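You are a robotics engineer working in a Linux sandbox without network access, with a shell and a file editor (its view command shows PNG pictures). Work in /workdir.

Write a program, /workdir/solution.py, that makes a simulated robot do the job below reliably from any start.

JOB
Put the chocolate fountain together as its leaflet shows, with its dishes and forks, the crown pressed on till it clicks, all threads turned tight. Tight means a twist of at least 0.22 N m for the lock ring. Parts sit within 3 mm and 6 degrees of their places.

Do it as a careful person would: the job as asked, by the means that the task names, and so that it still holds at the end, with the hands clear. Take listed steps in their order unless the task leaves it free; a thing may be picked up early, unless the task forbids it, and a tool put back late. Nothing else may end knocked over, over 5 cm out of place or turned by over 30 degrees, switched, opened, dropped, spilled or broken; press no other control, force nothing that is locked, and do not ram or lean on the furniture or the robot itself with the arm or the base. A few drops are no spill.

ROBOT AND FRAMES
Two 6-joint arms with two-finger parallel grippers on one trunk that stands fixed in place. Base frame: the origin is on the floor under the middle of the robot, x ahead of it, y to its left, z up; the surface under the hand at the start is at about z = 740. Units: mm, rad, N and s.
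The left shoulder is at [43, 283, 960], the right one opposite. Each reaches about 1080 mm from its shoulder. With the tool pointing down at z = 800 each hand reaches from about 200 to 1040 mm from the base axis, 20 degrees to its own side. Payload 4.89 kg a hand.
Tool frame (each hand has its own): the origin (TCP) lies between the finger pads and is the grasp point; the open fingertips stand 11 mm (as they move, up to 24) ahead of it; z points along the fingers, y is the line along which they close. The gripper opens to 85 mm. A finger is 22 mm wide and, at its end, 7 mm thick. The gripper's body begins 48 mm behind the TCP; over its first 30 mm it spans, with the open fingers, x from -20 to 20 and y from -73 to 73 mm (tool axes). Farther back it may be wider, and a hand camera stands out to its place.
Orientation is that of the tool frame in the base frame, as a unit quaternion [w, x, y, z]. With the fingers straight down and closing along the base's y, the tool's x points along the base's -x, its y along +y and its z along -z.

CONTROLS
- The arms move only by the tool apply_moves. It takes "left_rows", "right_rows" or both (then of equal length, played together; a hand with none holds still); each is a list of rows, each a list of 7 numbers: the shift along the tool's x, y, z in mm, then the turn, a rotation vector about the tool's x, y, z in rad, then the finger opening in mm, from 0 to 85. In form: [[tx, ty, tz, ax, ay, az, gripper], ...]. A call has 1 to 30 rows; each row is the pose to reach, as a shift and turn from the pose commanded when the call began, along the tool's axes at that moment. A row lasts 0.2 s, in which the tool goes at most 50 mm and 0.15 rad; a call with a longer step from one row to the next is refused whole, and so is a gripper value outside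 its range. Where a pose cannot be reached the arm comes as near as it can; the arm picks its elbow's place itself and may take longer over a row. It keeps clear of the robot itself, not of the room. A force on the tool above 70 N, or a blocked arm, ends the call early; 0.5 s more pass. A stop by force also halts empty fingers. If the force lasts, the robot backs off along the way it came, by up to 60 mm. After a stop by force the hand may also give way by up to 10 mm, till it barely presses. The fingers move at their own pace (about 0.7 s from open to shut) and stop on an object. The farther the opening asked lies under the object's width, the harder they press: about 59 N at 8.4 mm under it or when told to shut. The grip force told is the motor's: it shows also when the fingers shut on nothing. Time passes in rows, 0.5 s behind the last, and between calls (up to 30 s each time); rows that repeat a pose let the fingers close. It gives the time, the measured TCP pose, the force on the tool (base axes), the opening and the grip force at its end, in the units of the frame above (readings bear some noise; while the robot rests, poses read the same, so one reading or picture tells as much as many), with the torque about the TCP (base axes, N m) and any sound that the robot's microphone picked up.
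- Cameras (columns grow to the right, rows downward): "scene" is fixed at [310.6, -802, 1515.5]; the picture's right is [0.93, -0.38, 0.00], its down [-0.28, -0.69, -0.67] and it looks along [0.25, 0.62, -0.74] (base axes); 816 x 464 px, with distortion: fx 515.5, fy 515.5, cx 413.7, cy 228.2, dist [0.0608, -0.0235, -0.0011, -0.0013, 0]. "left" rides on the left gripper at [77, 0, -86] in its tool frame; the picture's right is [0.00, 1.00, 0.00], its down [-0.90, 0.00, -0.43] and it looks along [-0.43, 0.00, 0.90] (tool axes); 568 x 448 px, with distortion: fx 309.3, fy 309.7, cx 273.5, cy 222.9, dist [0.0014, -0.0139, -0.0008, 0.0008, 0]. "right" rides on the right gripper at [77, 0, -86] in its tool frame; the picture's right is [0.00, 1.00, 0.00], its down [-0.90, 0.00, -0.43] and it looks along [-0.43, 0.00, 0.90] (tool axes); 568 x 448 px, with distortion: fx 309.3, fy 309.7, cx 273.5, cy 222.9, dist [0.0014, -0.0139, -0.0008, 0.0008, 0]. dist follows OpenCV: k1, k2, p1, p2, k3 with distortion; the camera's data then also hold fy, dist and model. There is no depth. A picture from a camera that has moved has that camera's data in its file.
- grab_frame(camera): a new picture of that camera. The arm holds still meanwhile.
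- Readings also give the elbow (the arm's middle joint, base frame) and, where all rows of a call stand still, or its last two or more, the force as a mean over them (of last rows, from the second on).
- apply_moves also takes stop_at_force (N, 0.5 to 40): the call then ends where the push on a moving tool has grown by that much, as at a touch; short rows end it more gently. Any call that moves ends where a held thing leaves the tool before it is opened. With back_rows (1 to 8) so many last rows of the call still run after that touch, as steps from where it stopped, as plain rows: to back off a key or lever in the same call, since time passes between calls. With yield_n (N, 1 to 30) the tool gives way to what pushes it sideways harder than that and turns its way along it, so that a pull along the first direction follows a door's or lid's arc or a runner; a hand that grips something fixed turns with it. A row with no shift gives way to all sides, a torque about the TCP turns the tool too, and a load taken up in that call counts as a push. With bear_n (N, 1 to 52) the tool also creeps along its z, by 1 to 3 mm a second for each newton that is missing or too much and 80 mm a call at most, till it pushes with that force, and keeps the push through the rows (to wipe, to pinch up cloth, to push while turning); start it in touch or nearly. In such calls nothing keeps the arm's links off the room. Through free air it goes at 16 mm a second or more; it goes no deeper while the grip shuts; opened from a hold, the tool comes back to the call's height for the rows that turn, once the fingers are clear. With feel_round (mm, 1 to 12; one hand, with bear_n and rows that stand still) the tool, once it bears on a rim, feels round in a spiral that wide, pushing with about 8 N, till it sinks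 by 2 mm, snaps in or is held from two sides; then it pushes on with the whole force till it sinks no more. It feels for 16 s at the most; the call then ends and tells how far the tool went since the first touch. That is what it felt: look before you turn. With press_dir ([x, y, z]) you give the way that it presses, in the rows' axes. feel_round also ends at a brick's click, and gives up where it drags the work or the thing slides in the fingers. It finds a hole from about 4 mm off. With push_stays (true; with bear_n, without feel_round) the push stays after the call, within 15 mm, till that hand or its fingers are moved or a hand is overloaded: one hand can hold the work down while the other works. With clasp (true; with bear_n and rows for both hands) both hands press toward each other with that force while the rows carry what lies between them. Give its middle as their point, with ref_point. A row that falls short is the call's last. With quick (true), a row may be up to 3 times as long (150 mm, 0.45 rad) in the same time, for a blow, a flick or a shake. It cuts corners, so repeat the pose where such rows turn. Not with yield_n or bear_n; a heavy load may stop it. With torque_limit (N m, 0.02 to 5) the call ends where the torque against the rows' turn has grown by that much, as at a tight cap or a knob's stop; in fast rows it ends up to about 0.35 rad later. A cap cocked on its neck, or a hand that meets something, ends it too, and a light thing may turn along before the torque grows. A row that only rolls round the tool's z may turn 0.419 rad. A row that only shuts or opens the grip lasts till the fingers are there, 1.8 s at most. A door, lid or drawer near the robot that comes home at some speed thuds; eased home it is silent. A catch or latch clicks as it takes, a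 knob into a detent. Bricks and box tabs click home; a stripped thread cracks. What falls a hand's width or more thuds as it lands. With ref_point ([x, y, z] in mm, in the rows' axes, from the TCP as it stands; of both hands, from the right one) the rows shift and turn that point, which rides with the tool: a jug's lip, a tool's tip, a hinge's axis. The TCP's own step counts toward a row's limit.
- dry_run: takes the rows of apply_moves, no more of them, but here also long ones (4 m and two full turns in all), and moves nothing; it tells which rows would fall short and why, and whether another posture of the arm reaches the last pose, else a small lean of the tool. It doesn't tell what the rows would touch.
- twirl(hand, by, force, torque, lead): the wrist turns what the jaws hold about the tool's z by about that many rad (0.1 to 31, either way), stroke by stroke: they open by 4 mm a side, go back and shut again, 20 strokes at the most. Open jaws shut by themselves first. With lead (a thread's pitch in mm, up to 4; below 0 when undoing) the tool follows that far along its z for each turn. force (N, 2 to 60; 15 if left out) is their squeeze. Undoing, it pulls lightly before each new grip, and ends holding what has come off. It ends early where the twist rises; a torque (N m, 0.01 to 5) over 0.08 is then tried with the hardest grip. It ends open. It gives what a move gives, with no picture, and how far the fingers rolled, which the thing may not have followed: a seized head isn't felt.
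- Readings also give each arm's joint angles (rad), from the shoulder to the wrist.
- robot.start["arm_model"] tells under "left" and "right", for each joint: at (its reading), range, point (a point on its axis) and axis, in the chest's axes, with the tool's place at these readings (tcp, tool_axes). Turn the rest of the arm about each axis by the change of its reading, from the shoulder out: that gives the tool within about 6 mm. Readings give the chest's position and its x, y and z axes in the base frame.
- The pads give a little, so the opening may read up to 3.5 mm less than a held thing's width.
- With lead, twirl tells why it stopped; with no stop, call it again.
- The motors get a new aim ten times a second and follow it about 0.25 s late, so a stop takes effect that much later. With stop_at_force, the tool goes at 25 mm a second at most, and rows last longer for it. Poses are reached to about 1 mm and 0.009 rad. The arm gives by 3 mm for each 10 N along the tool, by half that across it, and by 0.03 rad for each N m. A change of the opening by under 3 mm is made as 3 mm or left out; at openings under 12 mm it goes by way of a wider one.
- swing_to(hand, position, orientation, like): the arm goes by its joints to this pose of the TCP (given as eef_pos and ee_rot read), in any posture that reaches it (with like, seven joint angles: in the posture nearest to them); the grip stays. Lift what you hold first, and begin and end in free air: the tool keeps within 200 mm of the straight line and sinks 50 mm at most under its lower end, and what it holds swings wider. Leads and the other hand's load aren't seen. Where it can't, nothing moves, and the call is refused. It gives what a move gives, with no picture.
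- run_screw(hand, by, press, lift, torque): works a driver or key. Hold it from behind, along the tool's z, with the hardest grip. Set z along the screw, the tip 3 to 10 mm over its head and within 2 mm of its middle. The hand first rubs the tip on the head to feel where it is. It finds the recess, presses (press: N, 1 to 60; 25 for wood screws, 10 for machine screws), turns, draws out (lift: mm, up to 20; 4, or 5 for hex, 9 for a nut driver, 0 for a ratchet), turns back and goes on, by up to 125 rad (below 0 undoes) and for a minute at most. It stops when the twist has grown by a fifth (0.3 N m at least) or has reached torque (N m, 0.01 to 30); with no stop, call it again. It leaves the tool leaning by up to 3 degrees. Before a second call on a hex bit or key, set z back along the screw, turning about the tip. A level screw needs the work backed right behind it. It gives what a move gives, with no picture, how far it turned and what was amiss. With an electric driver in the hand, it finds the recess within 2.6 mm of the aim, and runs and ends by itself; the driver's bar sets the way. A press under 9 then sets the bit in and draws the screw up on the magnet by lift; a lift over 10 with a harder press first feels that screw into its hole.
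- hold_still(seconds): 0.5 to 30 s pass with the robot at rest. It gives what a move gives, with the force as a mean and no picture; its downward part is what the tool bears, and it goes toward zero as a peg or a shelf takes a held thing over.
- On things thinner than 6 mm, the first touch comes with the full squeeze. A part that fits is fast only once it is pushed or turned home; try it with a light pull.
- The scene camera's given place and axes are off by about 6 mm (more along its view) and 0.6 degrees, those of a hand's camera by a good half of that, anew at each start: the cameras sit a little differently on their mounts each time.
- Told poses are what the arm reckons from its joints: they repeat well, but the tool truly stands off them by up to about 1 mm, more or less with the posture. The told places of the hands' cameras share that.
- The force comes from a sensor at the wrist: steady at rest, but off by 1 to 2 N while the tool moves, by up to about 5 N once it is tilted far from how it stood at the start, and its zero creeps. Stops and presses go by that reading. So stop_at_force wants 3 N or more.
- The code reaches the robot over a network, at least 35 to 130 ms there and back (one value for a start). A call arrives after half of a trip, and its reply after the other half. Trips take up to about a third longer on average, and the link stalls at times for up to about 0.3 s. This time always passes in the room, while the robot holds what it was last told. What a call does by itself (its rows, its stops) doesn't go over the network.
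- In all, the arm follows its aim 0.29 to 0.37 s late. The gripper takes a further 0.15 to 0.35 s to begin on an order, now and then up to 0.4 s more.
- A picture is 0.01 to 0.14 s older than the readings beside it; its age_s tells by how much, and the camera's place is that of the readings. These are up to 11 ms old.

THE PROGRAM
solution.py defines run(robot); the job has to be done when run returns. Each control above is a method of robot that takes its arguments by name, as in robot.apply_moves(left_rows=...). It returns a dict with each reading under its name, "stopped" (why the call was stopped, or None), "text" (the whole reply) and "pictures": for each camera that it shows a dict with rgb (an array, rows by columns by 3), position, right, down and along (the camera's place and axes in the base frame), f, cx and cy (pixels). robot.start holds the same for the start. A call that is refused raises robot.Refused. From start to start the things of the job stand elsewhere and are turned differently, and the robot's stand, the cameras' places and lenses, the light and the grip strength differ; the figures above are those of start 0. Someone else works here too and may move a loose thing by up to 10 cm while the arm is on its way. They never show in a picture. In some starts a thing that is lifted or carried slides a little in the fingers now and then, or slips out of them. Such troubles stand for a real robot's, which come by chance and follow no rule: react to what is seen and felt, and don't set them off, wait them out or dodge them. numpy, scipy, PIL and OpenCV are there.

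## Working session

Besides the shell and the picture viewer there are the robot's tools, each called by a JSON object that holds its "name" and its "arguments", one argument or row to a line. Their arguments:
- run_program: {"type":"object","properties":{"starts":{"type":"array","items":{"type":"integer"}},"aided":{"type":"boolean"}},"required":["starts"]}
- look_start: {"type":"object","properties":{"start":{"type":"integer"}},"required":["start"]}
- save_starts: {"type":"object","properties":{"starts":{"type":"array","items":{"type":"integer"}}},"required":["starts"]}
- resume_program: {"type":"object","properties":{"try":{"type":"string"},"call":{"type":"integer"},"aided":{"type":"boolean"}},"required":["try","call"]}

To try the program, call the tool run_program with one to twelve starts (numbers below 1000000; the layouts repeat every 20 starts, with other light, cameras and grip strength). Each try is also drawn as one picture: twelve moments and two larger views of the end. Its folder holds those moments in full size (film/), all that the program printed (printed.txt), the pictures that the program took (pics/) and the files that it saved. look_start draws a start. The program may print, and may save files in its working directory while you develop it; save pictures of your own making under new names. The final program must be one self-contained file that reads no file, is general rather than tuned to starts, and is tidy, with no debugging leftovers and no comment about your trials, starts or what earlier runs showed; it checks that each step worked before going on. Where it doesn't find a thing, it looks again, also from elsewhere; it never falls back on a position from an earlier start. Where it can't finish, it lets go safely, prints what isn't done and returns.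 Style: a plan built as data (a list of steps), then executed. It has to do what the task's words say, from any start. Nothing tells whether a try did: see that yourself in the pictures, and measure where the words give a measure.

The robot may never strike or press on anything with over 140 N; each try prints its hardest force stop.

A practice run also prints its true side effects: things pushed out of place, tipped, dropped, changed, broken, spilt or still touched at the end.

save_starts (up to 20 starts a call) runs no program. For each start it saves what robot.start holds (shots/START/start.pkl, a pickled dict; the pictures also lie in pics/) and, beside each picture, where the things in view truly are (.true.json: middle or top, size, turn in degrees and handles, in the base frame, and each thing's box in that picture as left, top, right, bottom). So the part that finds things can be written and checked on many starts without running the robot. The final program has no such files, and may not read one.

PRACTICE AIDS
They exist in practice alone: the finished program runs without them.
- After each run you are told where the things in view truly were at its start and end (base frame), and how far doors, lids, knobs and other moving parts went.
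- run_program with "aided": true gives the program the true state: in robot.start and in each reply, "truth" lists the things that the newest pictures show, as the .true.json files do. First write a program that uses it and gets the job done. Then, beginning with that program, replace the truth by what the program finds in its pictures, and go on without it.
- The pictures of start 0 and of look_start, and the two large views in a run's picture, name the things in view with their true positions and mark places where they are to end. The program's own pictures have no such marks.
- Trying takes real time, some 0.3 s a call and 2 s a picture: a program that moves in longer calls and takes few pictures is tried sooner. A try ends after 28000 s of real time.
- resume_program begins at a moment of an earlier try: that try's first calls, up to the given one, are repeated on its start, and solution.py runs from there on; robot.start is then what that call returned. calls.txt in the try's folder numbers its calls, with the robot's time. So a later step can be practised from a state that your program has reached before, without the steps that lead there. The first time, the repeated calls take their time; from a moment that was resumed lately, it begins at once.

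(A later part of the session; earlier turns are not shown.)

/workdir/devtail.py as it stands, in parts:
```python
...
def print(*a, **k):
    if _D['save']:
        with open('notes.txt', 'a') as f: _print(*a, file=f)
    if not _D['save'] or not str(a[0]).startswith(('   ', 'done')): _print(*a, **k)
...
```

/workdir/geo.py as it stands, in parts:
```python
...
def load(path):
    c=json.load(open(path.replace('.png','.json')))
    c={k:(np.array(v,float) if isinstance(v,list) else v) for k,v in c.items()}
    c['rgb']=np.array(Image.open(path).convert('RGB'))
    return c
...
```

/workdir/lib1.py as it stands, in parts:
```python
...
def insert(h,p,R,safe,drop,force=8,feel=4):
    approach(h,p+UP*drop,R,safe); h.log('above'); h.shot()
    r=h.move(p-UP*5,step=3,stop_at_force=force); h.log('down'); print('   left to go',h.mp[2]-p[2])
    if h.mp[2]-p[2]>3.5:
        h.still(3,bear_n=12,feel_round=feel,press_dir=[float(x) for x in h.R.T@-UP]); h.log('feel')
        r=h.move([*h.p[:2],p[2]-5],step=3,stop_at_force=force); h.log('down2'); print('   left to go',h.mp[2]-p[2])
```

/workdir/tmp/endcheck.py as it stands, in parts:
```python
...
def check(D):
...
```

{"name": "run_program", "arguments": {
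  "starts": [440,441,442,443,444,445,446,447,448,449]
}}

```text
start 440: the program ran to its end; ended at 745 s after 271 calls; force stops 0; side effects: none; picture: runs/056_start440/film.png
truly, at the start (base frame, mm): fountain base middle [692.0, -38.0, 794.0], turned -91.0 degrees; dip dish middle [480.0, -485.0, 757.0], turned 146.0 degrees; dip dish middle [726.0, -498.0, 757.0], turned -70.0 degrees; steel basin middle [527.0, 193.0, 756.0], turned 168.0 degrees; plastic auger middle [839.0, -20.0, 797.0], turned -87.0 degrees; steel tower middle [925.0, 140.0, 806.0], turned -6.0 degrees; large tier middle [771.0, 222.0, 757.0], turned -125.0 degrees; medium tier middle [817.0, -230.0, 756.0], turned -99.0 degrees; small tier middle [794.0, -342.0, 755.0], turned -80.0 degrees; dipping fork middle [543.0, -260.0, 746.0], turned 162.0 degrees; dipping fork middle [618.0, -311.0, 746.0], turned -165.0 degrees; dipping fork middle [679.0, -242.0, 746.0], turned 180.0 degrees; dipping fork middle [721.0, -263.0, 746.0], turned -176.0 degrees; lock ring middle [414.0, -137.0, 747.0], turned -124.0 degrees; fountain crown middle [841.0, -463.0, 752.0], turned 30.0 degrees; short red candle middle [646.0, 366.0, 771.0], turned -90.0 degrees
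truly, at the end (base frame, mm): fountain base middle [692.0, -38.0, 794.0], turned -92.0 degrees; dip dish middle [626.0, 46.0, 773.0], turned 130.0 degrees; dip dish middle [622.0, -119.0, 773.0], turned -25.0 degrees; steel basin middle [691.0, -38.0, 818.0], turned 149.0 degrees; plastic auger middle [691.0, -38.0, 891.0], turned -88.0 degrees; steel tower middle [691.0, -38.0, 885.0], turned -21.0 degrees; large tier middle [691.0, -38.0, 858.0], turned -128.0 degrees; medium tier middle [691.0, -38.0, 889.0], turned -84.0 degrees; small tier middle [692.0, -38.0, 918.0], turned -80.0 degrees; dipping fork middle [732.0, 55.0, 834.0], turned -35.0 degrees; dipping fork middle [774.0, 54.0, 834.0], turned -31.0 degrees; dipping fork middle [727.0, -133.0, 834.0], turned 29.0 degrees; dipping fork middle [769.0, -134.0, 834.0], turned 18.0 degrees; lock ring middle [692.0, -38.0, 812.0], turned -136.0 degrees; fountain crown middle [691.0, -38.0, 953.0], turned 30.0 degrees
done: find the base and the parts
done: dish 1 into its well
done: dish 2 into its well
done: basin over the boss
done: lock ring onto the boss
done: lock ring turned tight
done: auger onto the drive pin
done: tower over the auger
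done: large tier onto the tower
done: medium tier onto the tower
done: small tier onto the tower
done: crown onto the tower
done: crown pressed till it clicks
done: fork 1 into its holder
done: fork 2 into its holder
done: fork 3 into its holder
done: fork 4 into its holder
done: all looked over
done: hands clear

start 441: the program ran to its end; ended at 776 s after 271 calls; force stops 0; side effects: none; picture: runs/056_start441/film.png
truly, at the start (base frame, mm): fountain base middle [614.0, -16.0, 794.0], turned 170.0 degrees; dip dish middle [525.0, -447.0, 757.0], turned 37.0 degrees; dip dish middle [707.0, -503.0, 757.0], turned -37.0 degrees; steel basin middle [734.0, 208.0, 756.0], turned -84.0 degrees; plastic auger middle [902.0, 19.0, 797.0], turned -97.0 degrees; steel tower middle [809.0, -2.0, 806.0], turned 76.0 degrees; large tier middle [929.0, 214.0, 757.0], turned 120.0 degrees; medium tier middle [850.0, -212.0, 756.0], turned -99.0 degrees; small tier middle [1007.0, -446.0, 755.0], turned -85.0 degrees; dipping fork middle [588.0, -242.0, 746.0], turned 151.0 degrees; dipping fork middle [687.0, -262.0, 746.0], turned -174.0 degrees; dipping fork middle [725.0, -234.0, 746.0], turned -174.0 degrees; dipping fork middle [764.0, -259.0, 746.0], turned -173.0 degrees; lock ring middle [798.0, -469.0, 747.0], turned -113.0 degrees; fountain crown middle [683.0, -379.0, 752.0], turned 76.0 degrees; candle cup middle [628.0, 333.0, 753.0], turned 0.0 degrees
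truly, at the end (base frame, mm): fountain base middle [614.0, -16.0, 794.0], turned 170.0 degrees; dip dish middle [544.0, 65.0, 773.0], turned 7.0 degrees; dip dish middle [707.0, 36.0, 773.0], turned -5.0 degrees; steel basin middle [614.0, -15.0, 818.0], turned -76.0 degrees; plastic auger middle [614.0, -16.0, 891.0], turned -97.0 degrees; steel tower middle [614.0, -15.0, 885.0], turned 76.0 degrees; large tier middle [614.0, -15.0, 858.0], turned 90.0 degrees; medium tier middle [614.0, -15.0, 889.0], turned -98.0 degrees; small tier middle [614.0, -16.0, 918.0], turned -85.0 degrees; dipping fork middle [692.0, -111.0, 834.0], turned 30.0 degrees; dipping fork middle [507.0, -78.0, 834.0], turned -10.0 degrees; dipping fork middle [514.0, -36.0, 834.0], turned -56.0 degrees; dipping fork middle [700.0, -70.0, 834.0], turned 80.0 degrees; lock ring middle [614.0, -16.0, 812.0], turned -122.0 degrees; fountain crown middle [614.0, -15.0, 953.0], turned 77.0 degrees
done: find the base and the parts
done: dish 1 into its well
done: dish 2 into its well
done: basin over the boss
done: lock ring onto the boss
done: lock ring turned tight
done: auger onto the drive pin
done: tower over the auger
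done: large tier onto the tower
done: medium tier onto the tower
done: small tier onto the tower
done: crown onto the tower
done: crown pressed till it clicks
done: fork 1 into its holder
done: fork 2 into its holder
done: fork 3 into its holder
done: fork 4 into its holder
done: all looked over
done: hands clear

start 442: the program ran to its end; ended at 737 s after 263 calls; force stops 0; side effects: none; picture: runs/056_start442/film.png
truly, at the start (base frame, mm): fountain base middle [662.0, -92.0, 794.0], turned -179.0 degrees; dip dish middle [418.0, -312.0, 757.0], turned 161.0 degrees; dip dish middle [617.0, -576.0, 757.0], turned 40.0 degrees; steel basin middle [654.0, 155.0, 756.0], turned -81.0 degrees; plastic auger middle [809.0, 143.0, 797.0], turned -118.0 degrees; steel tower middle [784.0, 64.0, 806.0], turned -78.0 degrees; large tier middle [954.0, 102.0, 757.0], turned -87.0 degrees; medium tier middle [802.0, -291.0, 756.0], turned -78.0 degrees; small tier middle [886.0, -513.0, 755.0], turned 174.0 degrees; dipping fork middle [494.0, -280.0, 746.0], turned 170.0 degrees; dipping fork middle [571.0, -343.0, 746.0], turned -178.0 degrees; dipping fork middle [629.0, -284.0, 746.0], turned -171.0 degrees; dipping fork middle [683.0, -306.0, 746.0], turned 179.0 degrees; lock ring middle [710.0, -444.0, 747.0], turned 117.0 degrees; fountain crown middle [736.0, -570.0, 752.0], turned 22.0 degrees; candle cup middle [578.0, 283.0, 753.0], turned 0.0 degrees
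truly, at the end (base frame, mm): fountain base middle [662.0, -92.0, 794.0], turned -179.0 degrees; dip dish middle [577.0, -24.0, 773.0], turned 135.0 degrees; dip dish middle [745.0, -22.0, 773.0], turned 114.0 degrees; steel basin middle [662.0, -91.0, 818.0], turned -53.0 degrees; plastic auger middle [662.0, -92.0, 891.0], turned -118.0 degrees; steel tower middle [662.0, -92.0, 885.0], turned -78.0 degrees; large tier middle [662.0, -92.0, 858.0], turned -88.0 degrees; medium tier middle [661.0, -92.0, 889.0], turned -48.0 degrees; small tier middle [662.0, -92.0, 918.0], turned 175.0 degrees; dipping fork middle [757.0, -128.0, 834.0], turned -101.0 degrees; dipping fork middle [756.0, -170.0, 834.0], turned 30.0 degrees; dipping fork middle [568.0, -131.0, 834.0], turned -22.0 degrees; dipping fork middle [568.0, -173.0, 834.0], turned -17.0 degrees; lock ring middle [662.0, -92.0, 812.0], turned 47.0 degrees; fountain crown middle [662.0, -92.0, 953.0], turned 27.0 degrees
done: find the base and the parts
done: dish 1 into its well
done: dish 2 into its well
done: basin over the boss
done: lock ring onto the boss
done: lock ring turned tight
done: auger onto the drive pin
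done: tower over the auger
done: large tier onto the tower
done: medium tier onto the tower
done: small tier onto the tower
done: crown onto the tower
done: crown pressed till it clicks
done: fork 1 into its holder
done: fork 2 into its holder
done: fork 3 into its holder
done: fork 4 into its holder
done: all looked over
done: hands clear

start 443: the program ran to its end; ended at 722 s after 261 calls; force stops 0; side effects: none; picture: runs/056_start443/film.png
truly, at the start (base frame, mm): fountain base middle [662.0, -27.0, 794.0], turned 2.0 degrees; dip dish middle [583.0, -481.0, 757.0], turned 47.0 degrees; dip dish middle [758.0, -403.0, 757.0], turned -176.0 degrees; steel basin middle [586.0, 196.0, 756.0], turned -66.0 degrees; plastic auger middle [891.0, 101.0, 797.0], turned -85.0 degrees; steel tower middle [857.0, -36.0, 806.0], turned -149.0 degrees; large tier middle [884.0, 229.0, 757.0], turned 171.0 degrees; medium tier middle [869.0, -181.0, 756.0], turned -90.0 degrees; small tier middle [855.0, -342.0, 755.0], turned -173.0 degrees; dipping fork middle [619.0, -285.0, 746.0], turned -180.0 degrees; dipping fork middle [684.0, -278.0, 746.0], turned -173.0 degrees; dipping fork middle [728.0, -252.0, 746.0], turned -178.0 degrees; dipping fork middle [777.0, -251.0, 746.0], turned 173.0 degrees; lock ring middle [501.0, -232.0, 747.0], turned 170.0 degrees; fountain crown middle [896.0, -452.0, 752.0], turned -154.0 degrees; candle cup middle [628.0, 333.0, 753.0], turned 0.0 degrees
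truly, at the end (base frame, mm): fountain base middle [662.0, -27.0, 794.0], turned 2.0 degrees; dip dish middle [581.0, -97.0, 773.0], turned 92.0 degrees; dip dish middle [747.0, -92.0, 773.0], turned 139.0 degrees; steel basin middle [662.0, -26.0, 818.0], turned -60.0 degrees; plastic auger middle [662.0, -26.0, 891.0], turned -85.0 degrees; steel tower middle [662.0, -26.0, 885.0], turned -149.0 degrees; large tier middle [662.0, -26.0, 858.0], turned 156.0 degrees; medium tier middle [662.0, -26.0, 889.0], turned -75.0 degrees; small tier middle [662.0, -26.0, 918.0], turned -173.0 degrees; dipping fork middle [565.0, 51.0, 834.0], turned -1.0 degrees; dipping fork middle [566.0, 9.0, 834.0], turned 36.0 degrees; dipping fork middle [755.0, 14.0, 834.0], turned 121.0 degrees; dipping fork middle [753.0, 57.0, 834.0], turned -53.0 degrees; lock ring middle [662.0, -27.0, 812.0], turned 162.0 degrees; fountain crown middle [662.0, -26.0, 953.0], turned -152.0 degrees
done: find the base and the parts
done: dish 1 into its well
done: dish 2 into its well
done: basin over the boss
done: lock ring onto the boss
done: lock ring turned tight
done: auger onto the drive pin
done: tower over the auger
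done: large tier onto the tower
done: medium tier onto the tower
done: small tier onto the tower
done: crown onto the tower
done: crown pressed till it clicks
done: fork 1 into its holder
done: fork 2 into its holder
done: fork 3 into its holder
done: fork 4 into its holder
done: all looked over
done: hands clear

start 444: the program ran to its end; ended at 816 s after 297 calls; force stops 0; side effects: none; picture: runs/056_start444/film.png
truly, at the start (base frame, mm): fountain base middle [594.0, 63.0, 794.0], turned -177.0 degrees; dip dish middle [473.0, -414.0, 757.0], turned 176.0 degrees; dip dish middle [759.0, -300.0, 757.0], turned -96.0 degrees; steel basin middle [534.0, 308.0, 756.0], turned -5.0 degrees; plastic auger middle [802.0, 170.0, 797.0], turned -85.0 degrees; steel tower middle [880.0, 262.0, 806.0], turned -176.0 degrees; large tier middle [767.0, 319.0, 757.0], turned -107.0 degrees; medium tier middle [759.0, -188.0, 756.0], turned -76.0 degrees; small tier middle [608.0, -320.0, 755.0], turned -165.0 degrees; dipping fork middle [523.0, -127.0, 746.0], turned 173.0 degrees; dipping fork middle [574.0, -177.0, 746.0], turned 172.0 degrees; dipping fork middle [629.0, -177.0, 746.0], turned 175.0 degrees; dipping fork middle [673.0, -184.0, 746.0], turned -178.0 degrees; lock ring middle [805.0, -376.0, 747.0], turned -1.0 degrees; fountain crown middle [951.0, -291.0, 752.0], turned -168.0 degrees; short red candle middle [596.0, 466.0, 771.0], turned -90.0 degrees
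truly, at the end (base frame, mm): fountain base middle [594.0, 63.0, 794.0], turned -177.0 degrees; dip dish middle [507.0, 126.0, 773.0], turned 165.0 degrees; dip dish middle [673.0, 136.0, 773.0], turned -67.0 degrees; steel basin middle [593.0, 62.0, 818.0], turned 7.0 degrees; plastic auger middle [593.0, 63.0, 891.0], turned -85.0 degrees; steel tower middle [593.0, 63.0, 885.0], turned -175.0 degrees; large tier middle [593.0, 63.0, 858.0], turned -105.0 degrees; medium tier middle [593.0, 64.0, 889.0], turned -75.0 degrees; small tier middle [593.0, 63.0, 918.0], turned -165.0 degrees; dipping fork middle [689.0, 30.0, 834.0], turned -113.0 degrees; dipping fork middle [691.0, -12.0, 834.0], turned 36.0 degrees; dipping fork middle [501.0, 20.0, 834.0], turned -22.0 degrees; dipping fork middle [504.0, -22.0, 834.0], turned 0.0 degrees; lock ring middle [594.0, 63.0, 812.0], turned 12.0 degrees; fountain crown middle [593.0, 63.0, 954.0], turned -167.0 degrees
done: find the base and the parts
done: dish 1 into its well
  the dish slipped out of the fingers
done: dish 2 into its well
done: basin over the boss
done: lock ring onto the boss
done: lock ring turned tight
done: auger onto the drive pin
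done: tower over the auger
done: large tier onto the tower
  the medium tier slipped out of the fingers
done: medium tier onto the tower
done: small tier onto the tower
done: crown onto the tower
done: crown pressed till it clicks
done: fork 1 into its holder
done: fork 2 into its holder
done: fork 3 into its holder
done: fork 4 into its holder
done: all looked over
done: hands clear

start 445: the program ran to its end; ended at 845 s after 300 calls; force stops 0; side effects: none; picture: runs/056_start445/film.png
truly, at the start (base frame, mm): fountain base middle [538.0, 107.0, 794.0], turned -3.0 degrees; dip dish middle [378.0, -95.0, 757.0], turned -126.0 degrees; dip dish middle [740.0, -406.0, 757.0], turned 141.0 degrees; steel basin middle [732.0, 342.0, 756.0], turned -172.0 degrees; plastic auger middle [816.0, 166.0, 797.0], turned -69.0 degrees; steel tower middle [728.0, 92.0, 806.0], turned 65.0 degrees; large tier middle [959.0, 310.0, 757.0], turned -114.0 degrees; medium tier middle [812.0, -24.0, 756.0], turned -104.0 degrees; small tier middle [817.0, -152.0, 755.0], turned -129.0 degrees; dipping fork middle [485.0, -151.0, 746.0], turned 143.0 degrees; dipping fork middle [612.0, -185.0, 746.0], turned -162.0 degrees; dipping fork middle [681.0, -129.0, 746.0], turned -173.0 degrees; dipping fork middle [733.0, -173.0, 746.0], turned -176.0 degrees; lock ring middle [1008.0, -327.0, 747.0], turned -178.0 degrees; fountain crown middle [527.0, -364.0, 752.0], turned -138.0 degrees; short red candle middle [646.0, 466.0, 771.0], turned -90.0 degrees
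truly, at the end (base frame, mm): fountain base middle [538.0, 107.0, 794.0], turned -2.0 degrees; dip dish middle [452.0, 43.0, 773.0], turned -126.0 degrees; dip dish middle [618.0, 35.0, 773.0], turned 127.0 degrees; steel basin middle [537.0, 107.0, 818.0], turned 135.0 degrees; large tier middle [538.0, 106.0, 858.0], turned -127.0 degrees; medium tier middle [538.0, 106.0, 889.0], turned -89.0 degrees; small tier middle [538.0, 107.0, 918.0], turned -126.0 degrees; dipping fork middle [634.0, 141.0, 834.0], turned 127.0 degrees; dipping fork middle [447.0, 191.0, 834.0], turned 46.0 degrees; dipping fork middle [635.0, 182.0, 834.0], turned 110.0 degrees; dipping fork middle [445.0, 149.0, 834.0], turned 32.0 degrees; lock ring middle [538.0, 107.0, 812.0], turned 170.0 degrees; fountain crown middle [538.0, 107.0, 953.0], turned -144.0 degrees
done: find the base and the parts
done: dish 1 into its well
done: dish 2 into its well
  the basin does not go onto its seat
done: basin over the boss
done: lock ring onto the boss
done: lock ring turned tight
done: auger onto the drive pin
done: tower over the auger
  the large tier is not where it was
done: large tier onto the tower
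done: medium tier onto the tower
done: small tier onto the tower
done: crown onto the tower
done: crown pressed till it clicks
done: fork 1 into its holder
done: fork 2 into its holder
done: fork 3 into its holder
done: fork 4 into its holder
done: all looked over
done: hands clear

start 446: the program ran to its end; ended at 700 s after 257 calls; force stops 0; side effects: none; picture: runs/056_start446/film.png
truly, at the start (base frame, mm): fountain base middle [645.0, -91.0, 794.0], turned -91.0 degrees; dip dish middle [381.0, -376.0, 757.0], turned 56.0 degrees; dip dish middle [376.0, -199.0, 757.0], turned 176.0 degrees; plastic auger middle [813.0, 93.0, 797.0], turned -103.0 degrees; steel tower middle [742.0, 98.0, 806.0], turned 88.0 degrees; large tier middle [861.0, 209.0, 757.0], turned -101.0 degrees; medium tier middle [759.0, -378.0, 756.0], turned 27.0 degrees; small tier middle [877.0, -534.0, 755.0], turned -82.0 degrees; dipping fork middle [464.0, -225.0, 746.0], turned -158.0 degrees; dipping fork middle [530.0, -345.0, 746.0], turned 172.0 degrees; dipping fork middle [603.0, -339.0, 746.0], turned -150.0 degrees; dipping fork middle [669.0, -300.0, 746.0], turned -175.0 degrees; lock ring middle [529.0, -569.0, 747.0], turned 94.0 degrees; fountain crown middle [662.0, -502.0, 752.0], turned 67.0 degrees; short red candle middle [596.0, 316.0, 771.0], turned -90.0 degrees; short red candle middle [596.0, 362.0, 771.0], turned -90.0 degrees
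truly, at the end (base frame, mm): fountain base middle [645.0, -91.0, 794.0], turned -91.0 degrees; dip dish middle [575.0, -173.0, 773.0], turned 101.0 degrees; dip dish middle [579.0, -7.0, 773.0], turned 116.0 degrees; steel basin middle [645.0, -92.0, 818.0], turned 30.0 degrees; plastic auger middle [645.0, -91.0, 891.0], turned -103.0 degrees; steel tower middle [646.0, -91.0, 885.0], turned 88.0 degrees; large tier middle [646.0, -92.0, 858.0], turned -102.0 degrees; medium tier middle [646.0, -91.0, 889.0], turned 102.0 degrees; small tier middle [645.0, -91.0, 918.0], turned -53.0 degrees; dipping fork middle [727.0, 1.0, 834.0], turned -24.0 degrees; dipping fork middle [685.0, 2.0, 834.0], turned -25.0 degrees; dipping fork middle [681.0, -186.0, 834.0], turned 29.0 degrees; dipping fork middle [722.0, -187.0, 834.0], turned 18.0 degrees; lock ring middle [645.0, -91.0, 812.0], turned 151.0 degrees; fountain crown middle [646.0, -91.0, 953.0], turned 66.0 degrees
done: find the base and the parts
done: dish 1 into its well
done: dish 2 into its well
done: basin over the boss
done: lock ring onto the boss
done: lock ring turned tight
done: auger onto the drive pin
done: tower over the auger
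done: large tier onto the tower
done: medium tier onto the tower
done: small tier onto the tower
done: crown onto the tower
done: crown pressed till it clicks
done: fork 1 into its holder
done: fork 2 into its holder
done: fork 3 into its holder
done: fork 4 into its holder
done: all looked over
done: hands clear

start 447: the program ran to its end; ended at 792 s after 289 calls; force stops 0; side effects: none; picture: runs/056_start447/film.png
truly, at the start (base frame, mm): fountain base middle [723.0, -35.0, 794.0], turned -93.0 degrees; dip dish middle [692.0, -452.0, 757.0], turned -11.0 degrees; dip dish middle [543.0, -184.0, 757.0], turned 56.0 degrees; steel basin middle [638.0, 198.0, 756.0], turned 14.0 degrees; plastic auger middle [897.0, 105.0, 797.0], turned -64.0 degrees; steel tower middle [1078.0, 97.0, 806.0], turned -23.0 degrees; large tier middle [841.0, 217.0, 757.0], turned -71.0 degrees; medium tier middle [910.0, -456.0, 756.0], turned -69.0 degrees; small tier middle [874.0, -327.0, 755.0], turned -166.0 degrees; dipping fork middle [628.0, -255.0, 746.0], turned 180.0 degrees; dipping fork middle [673.0, -292.0, 746.0], turned -173.0 degrees; dipping fork middle [735.0, -281.0, 746.0], turned -176.0 degrees; dipping fork middle [791.0, -249.0, 746.0], turned 179.0 degrees; lock ring middle [795.0, -515.0, 747.0], turned 103.0 degrees; fountain crown middle [565.0, -439.0, 752.0], turned -58.0 degrees; short red candle middle [696.0, 366.0, 771.0], turned -90.0 degrees
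truly, at the end (base frame, mm): fountain base middle [624.0, -24.0, 794.0], turned -97.0 degrees; dip dish middle [565.0, 67.0, 773.0], turned -41.0 degrees; dip dish middle [547.0, -98.0, 773.0], turned 56.0 degrees; steel basin middle [623.0, -24.0, 818.0], turned 14.0 degrees; plastic auger middle [624.0, -23.0, 891.0], turned -64.0 degrees; steel tower middle [624.0, -23.0, 885.0], turned -24.0 degrees; large tier middle [625.0, -23.0, 858.0], turned -87.0 degrees; medium tier middle [625.0, -23.0, 889.0], turned -54.0 degrees; small tier middle [624.0, -23.0, 918.0], turned -165.0 degrees; dipping fork middle [692.0, -126.0, 834.0], turned 14.0 degrees; dipping fork middle [672.0, 65.0, 834.0], turned -40.0 degrees; dipping fork middle [714.0, 61.0, 834.0], turned -43.0 degrees; dipping fork middle [650.0, -122.0, 834.0], turned 28.0 degrees; lock ring middle [624.0, -24.0, 812.0], turned 136.0 degrees; fountain crown middle [624.0, -23.0, 953.0], turned -57.0 degrees
done: find the base and the parts
  the fountain is not where it was
done: dish 1 into its well
done: dish 2 into its well
done: basin over the boss
done: lock ring onto the boss
done: lock ring turned tight
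done: auger onto the drive pin
done: tower over the auger
done: large tier onto the tower
done: medium tier onto the tower
done: small tier onto the tower
done: crown onto the tower
done: crown pressed till it clicks
done: fork 1 into its holder
done: fork 2 into its holder
done: fork 3 into its holder
done: fork 4 into its holder
done: all looked over
done: hands clear

start 448: the program ran to its end; ended at 775 s after 270 calls; force stops 0; side effects: none; picture: runs/056_start448/film.png
truly, at the start (base frame, mm): fountain base middle [733.0, -80.0, 794.0], turned -90.0 degrees; dip dish middle [686.0, -442.0, 757.0], turned 59.0 degrees; dip dish middle [630.0, -564.0, 757.0], turned -98.0 degrees; steel basin middle [661.0, 156.0, 756.0], turned -73.0 degrees; plastic auger middle [823.0, 75.0, 797.0], turned -54.0 degrees; steel tower middle [890.0, -72.0, 806.0], turned 176.0 degrees; large tier middle [957.0, 169.0, 757.0], turned 10.0 degrees; medium tier middle [874.0, -279.0, 756.0], turned -86.0 degrees; small tier middle [807.0, -438.0, 755.0], turned -99.0 degrees; dipping fork middle [595.0, -309.0, 746.0], turned -172.0 degrees; dipping fork middle [650.0, -286.0, 746.0], turned -178.0 degrees; dipping fork middle [697.0, -282.0, 746.0], turned -170.0 degrees; dipping fork middle [765.0, -298.0, 746.0], turned 156.0 degrees; lock ring middle [527.0, -285.0, 747.0], turned -9.0 degrees; fountain crown middle [903.0, -539.0, 752.0], turned 157.0 degrees; candle cup middle [628.0, 283.0, 753.0], turned 0.0 degrees
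truly, at the end (base frame, mm): fountain base middle [733.0, -80.0, 794.0], turned -90.0 degrees; dip dish middle [665.0, -164.0, 773.0], turned 104.0 degrees; dip dish middle [665.0, 3.0, 773.0], turned -113.0 degrees; steel basin middle [732.0, -80.0, 818.0], turned -105.0 degrees; plastic auger middle [733.0, -80.0, 891.0], turned -55.0 degrees; steel tower middle [733.0, -80.0, 885.0], turned 176.0 degrees; large tier middle [734.0, -80.0, 858.0], turned 10.0 degrees; medium tier middle [734.0, -80.0, 889.0], turned -101.0 degrees; small tier middle [733.0, -80.0, 918.0], turned -99.0 degrees; dipping fork middle [813.0, 14.0, 834.0], turned -23.0 degrees; dipping fork middle [770.0, 14.0, 834.0], turned -29.0 degrees; dipping fork middle [813.0, -174.0, 834.0], turned 24.0 degrees; dipping fork middle [770.0, -174.0, 834.0], turned 34.0 degrees; lock ring middle [733.0, -80.0, 812.0], turned -19.0 degrees; fountain crown middle [733.0, -80.0, 953.0], turned 157.0 degrees
done: find the base and the parts
done: dish 1 into its well
done: dish 2 into its well
done: basin over the boss
done: lock ring onto the boss
done: lock ring turned tight
done: auger onto the drive pin
done: tower over the auger
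done: large tier onto the tower
done: medium tier onto the tower
done: small tier onto the tower
done: crown onto the tower
done: crown pressed till it clicks
done: fork 1 into its holder
done: fork 2 into its holder
done: fork 3 into its holder
done: fork 4 into its holder
done: all looked over
done: hands clear

start 449: the program ran to its end; ended at 809 s after 291 calls; force stops 0; side effects: none; picture: runs/056_start449/film.png
truly, at the start (base frame, mm): fountain base middle [546.0, -140.0, 794.0], turned -86.0 degrees; dip dish middle [510.0, -556.0, 757.0], turned 120.0 degrees; dip dish middle [767.0, -589.0, 757.0], turned -46.0 degrees; steel basin middle [413.0, 99.0, 756.0], turned 170.0 degrees; plastic auger middle [731.0, -128.0, 797.0], turned -117.0 degrees; steel tower middle [669.0, 72.0, 806.0], turned 19.0 degrees; large tier middle [784.0, 131.0, 757.0], turned -106.0 degrees; medium tier middle [707.0, -339.0, 756.0], turned -92.0 degrees; small tier middle [724.0, -448.0, 755.0], turned -80.0 degrees; dipping fork middle [388.0, -353.0, 746.0], turned 158.0 degrees; dipping fork middle [494.0, -372.0, 746.0], turned -161.0 degrees; dipping fork middle [578.0, -354.0, 746.0], turned 172.0 degrees; dipping fork middle [634.0, -359.0, 746.0], turned -178.0 degrees; lock ring middle [615.0, -488.0, 747.0], turned 34.0 degrees; fountain crown middle [638.0, -609.0, 752.0], turned 58.0 degrees; short red candle middle [546.0, 266.0, 771.0], turned -90.0 degrees
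truly, at the end (base frame, mm): fountain base middle [546.0, -140.0, 794.0], turned -86.0 degrees; dip dish middle [473.0, -61.0, 773.0], turned 119.0 degrees; dip dish middle [484.0, -227.0, 773.0], turned 29.0 degrees; steel basin middle [547.0, -140.0, 818.0], turned -157.0 degrees; plastic auger middle [546.0, -140.0, 891.0], turned -118.0 degrees; steel tower middle [546.0, -140.0, 885.0], turned 19.0 degrees; large tier middle [546.0, -140.0, 858.0], turned -151.0 degrees; medium tier middle [547.0, -140.0, 889.0], turned -77.0 degrees; small tier middle [546.0, -140.0, 918.0], turned -84.0 degrees; dipping fork middle [590.0, -231.0, 834.0], turned 37.0 degrees; dipping fork middle [578.0, -43.0, 834.0], turned -27.0 degrees; dipping fork middle [632.0, -229.0, 834.0], turned 36.0 degrees; dipping fork middle [620.0, -41.0, 834.0], turned -24.0 degrees; lock ring middle [546.0, -140.0, 812.0], turned 7.0 degrees; fountain crown middle [546.0, -140.0, 953.0], turned 58.0 degrees
done: find the base and the parts
  the dish is not where it was
done: dish 1 into its well
done: dish 2 into its well
done: basin over the boss
done: lock ring onto the boss
done: lock ring turned tight
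done: auger onto the drive pin
done: tower over the auger
done: large tier onto the tower
done: medium tier onto the tower
done: small tier onto the tower
done: crown onto the tower
done: crown pressed till it clicks
  the fork slipped out of the fingers
done: fork 1 into its holder
done: fork 2 into its holder
done: fork 3 into its holder
done: fork 4 into its holder
done: all looked over
done: hands clear
```

```bash
cd /workdir && cat > tmp/ec56.py <<'E'
import sys; sys.path.insert(0,'tmp')
from endcheck import check
check({
440:((692,-38),-91.5,[(626,46),(622,-119)],[(732,55),(774,54),(727,-133),(769,-134)]),
441:((614,-16),170,[(544,65),(707,36)],[(692,-111),(507,-78),(514,-36),(700,-70)]),
442:((662,-92),-179,[(577,-24),(745,-22)],[(757,-128),(756,-170),(568,-131),(568,-173)]),
443:((662,-27),2,[(581,-97),(747,-92)],[(565,51),(566,9),(755,14),(753,57)]),
444:((594,63),-177,[(507,126),(673,136)],[(689,30),(691,-12),(501,20),(504,-22)]),
445:((538,107),-2.5,[(452,43),(618,35)],[(634,141),(447,191),(635,182),(445,149)]),
446:((645,-91),-91,[(575,-173),(579,-7)],[(727,1),(685,2),(681,-186),(722,-187)]),
447:((624,-24),-97,[(565,67),(547,-98)],[(692,-126),(672,65),(714,61),(650,-122)]),
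448:((733,-80),-90,[(665,-164),(665,3)],[(813,14),(770,14),(813,-174),(770,-174)]),
449:((546,-140),-86,[(473,-61),(484,-227)],[(590,-231),(578,-43),(632,-229),(620,-41)])})
E
python3 tmp/ec56.py; ls runs/056_start445 runs/056_start445/pics | grep -v json | tr '\n' ' '; echo; cat runs/056_start445/calls.txt | sed -n 40,110p | cut -c1-200
```

```text
440 dishes [0.7 0.4] forks [0.3 0.3 0.7 0.7]
441 dishes [0.9 0.9] forks [0.5 0.3 1.1 0.2]
442 dishes [1.4 1.2] forks [1.  1.3 0.5 1. ]
443 dishes [0.8 0.6] forks [1.1 1.3 0.2 1.2]
444 dishes [1.1 0.8] forks [0.8 0.9 1.1 0.4]
445 dishes [0.4 0.2] forks [0.5 0.7 0.8 0.9]
446 dishes [0.7 0.7] forks [0.3 0.3 0.3 0.7]
447 dishes [1.1 0.7] forks [0.9 0.6 0.9 1. ]
448 dishes [1.  0.2] forks [0. 1. 0. 1.]
449 dishes [0.7 0.7] forks [0.4 0.8 0.4 0.2]
runs/056_start445: calls.txt film film.png pics printed.txt solution.py  runs/056_start445/pics: 000_left.png 000_right.png 000_scene.png 004_left.png 006_left.png 009_left.png 011_left.png 014_left.png 016_left.png 019_left.png 022_left.png 026_right.png 028_right.png 031_right.png 033_right.png 036_right.png 038_right.png 041_right.png 044_right.png 047_right.png 050_right.png 055_right.png 061_right.png 064_right.png 067_right.png 072_right.png 078_right.png 082_left.png 085_left.png 090_left.png 092_left.png 100_left.png 114_left.png 117_left.png 119_left.png 122_left.png 127_left.png 132_left.png 137_right.png 140_right.png 145_right.png 150_right.png 152_right.png 160_right.png 163_left.png 166_left.png 171_left.png 176_left.png 178_left.png 181_left.png 186_left.png 192_left.png 195_left.png 197_left.png 199_left.png 201_left.png 204_left.png 209_left.png 215_left.png 217_left.png 221_left.png 225_left.png 230_left.png 235_right.png 238_right.png 242_right.png 247_right.png 250_right.png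 253_right.png 257_right.png 262_right.png 264_right.png 272_right.png 275_right.png 279_right.png 285_right.png 287_right.png 290_right.png 294_right.png 300_right.png 302_right.png 305_right.png 310_right.png 316_right.png 319_right.png 322_right.png 327_right.png 333_right.png 335_right.png 338_left.png 
40 131.3 s apply_moves
41 133.1 s apply_moves
42 135.0 s apply_moves
43 135.2 s grab_frame
44 137.5 s apply_moves
45 143.0 s apply_moves
46 144.9 s apply_moves
47 147.4 s apply_moves
48 147.6 s grab_frame
49 152.6 s apply_moves
50 152.8 s grab_frame
51 154.2 s apply_moves
52 157.2 s apply_moves
53 157.3 s grab_frame
54 159.8 s apply_moves
55 161.6 s apply_moves
56 165.5 s apply_moves
57 165.6 s grab_frame
58 167.7 s apply_moves
59 173.2 s apply_moves
60 174.9 s apply_moves
61 177.4 s apply_moves
62 177.6 s grab_frame
63 182.7 s apply_moves
64 186.3 s apply_moves
65 186.4 s grab_frame
66 187.8 s apply_moves
67 190.9 s apply_moves
68 191.1 s grab_frame
69 193.6 s apply_moves
70 195.3 s apply_moves
71 198.9 s apply_moves
72 199.0 s grab_frame
73 201.2 s apply_moves
74 201.3 s grab_frame
75 204.2 s apply_moves
76 207.2 s apply_moves
77 214.0 s apply_moves
78 214.9 s apply_moves
79 217.7 s apply_moves
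80 217.8 s grab_frame
81 220.4 s apply_moves
82 223.4 s apply_moves
83 230.2 s apply_moves
84 231.2 s apply_moves
85 233.9 s apply_moves
86 234.9 s apply_moves
87 238.4 s apply_moves
88 243.0 s apply_moves
89 244.7 s apply_moves
90 246.7 s apply_moves
91 251.5 s apply_moves
92 251.7 s grab_frame
93 257.2 s apply_moves
94 257.3 s grab_frame
95 263.2 s apply_moves
96 263.4 s grab_frame
97 265.0 s apply_moves
98 268.2 s apply_moves
99 268.4 s grab_frame
100 270.6 s apply_moves
101 272.3 s apply_moves
102 276.0 s apply_moves
103 276.1 s grab_frame
104 278.8 s apply_moves
105 282.8 s apply_moves
106 284.3 s apply_moves
107 286.3 s apply_moves
108 286.4 s grab_frame
109 291.9 s apply_moves
110 296.9 s apply_moves
```

View /workdir/runs/056_start445/film.png

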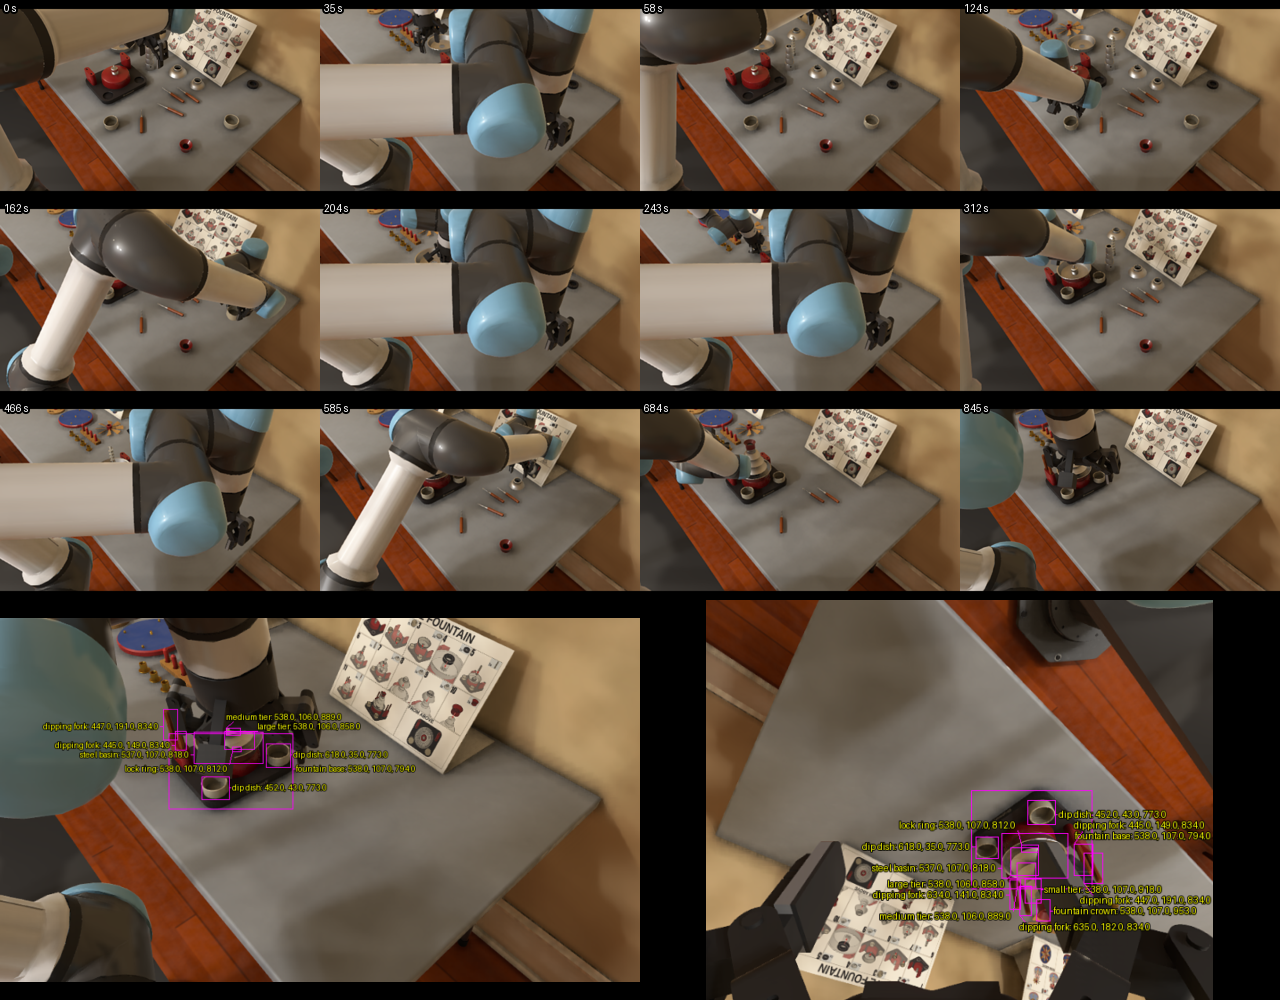

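```bash
cd /workdir && python3 - <<'E'
from PIL import Image, ImageDraw
import json
names=['090_left','092_left','100_left','114_left','117_left','176_left','178_left','335_right','338_left']
W=Image.new('RGB',(568*3,448*3))
for i,n in enumerate(names):
    im=Image.open(f'runs/056_start445/pics/{n}.png').convert('RGB'); ImageDraw.Draw(im).text((5,5),n,fill='yellow')
    W.paste(im,((i%3)*568,(i//3)*448))
W.save('tmp/m445.png')
print(json.load(open('runs/056_start445/pics/335_right.json')))
E
grep -n "hands clear" -B3 -A3 solution.py | head -40; grep -n "def clear_hands\|def stand_clear\|def retire\|def park" -A22 solution.py | head -70
```

```text
{'position': [563.1, 33.4, 1095.2], 'right': [-0.5023, -0.8648, -0.0027], 'down': [-0.7412, 0.4289, 0.5164], 'along': [-0.4454, 0.2613, -0.8563], 'f': 309.3, 'cx': 273.5, 'cy': 222.9, 'fy': 309.7, 'dist': [0.0014, -0.0139, -0.0008, 0.0008, 0], 'model': 'radial', 'age_s': 0.104}
1814-    *((f'fork {n} into its holder', Job.assemble, Seat(FORK, (*hole, 28), entry=56))
1815-      for n, hole in enumerate(HOLES, 1)),
1816-    ('all looked over', Job.look_over),
1817:    ('hands clear', Job.withdraw),
1818-]
1819-
1820-
1263:    def park(self, arm, goal):
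1264-        if length(arm.aim.p - goal.p) > 10:
1265-            arm.spread()
1266-            steer(arm, goal, [self.floor, self.clutter, *self.things])
1267-
1268-    def look_at(self, point, distance, earlier=()):
1269-        """A picture of a point from a free side, well apart from the earlier views."""
1270-        choices = []
1271-        for arm in self.arms:
1272-            tools, costs = [], []
1273-            for yaw, pitch in itertools.product(circle(12), (-0.2, 0.1, 0.4)):
1274-                sight = attitude(yaw, pitch) @ [-0.43, 0, 0.9]
1275-                eye = point - sight * distance
1276-                hidden = not unhidden(point[None] - sight * 30, eye, lambda p: distance_to(self.things, p))[0]
1277-                tools.append(Pose(eye - attitude(yaw, pitch) @ [77, 0, -86], attitude(yaw, pitch)))
1278-                costs.append(length(tools[-1].p - arm.aim.p) / 600 + 5 * hidden
1279-                             + sum(4 * np.exp(-length(eye - view.camera.p) / 120) for view in earlier))
1280-            costs = costs + strain(arm, tools, 0, 85, [Plane(UP, TABLE + 150), *self.obstacles(arm)])
1281-            choices.append((costs.min(), arm, tools[costs.argmin()]))
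1282-        cost, arm, tool = min(choices, key=lambda choice: choice[0])
1283-        if not np.isfinite(cost):
1284-            raise Setback('there is no free place to look from')
1285-        arm.spread()
```

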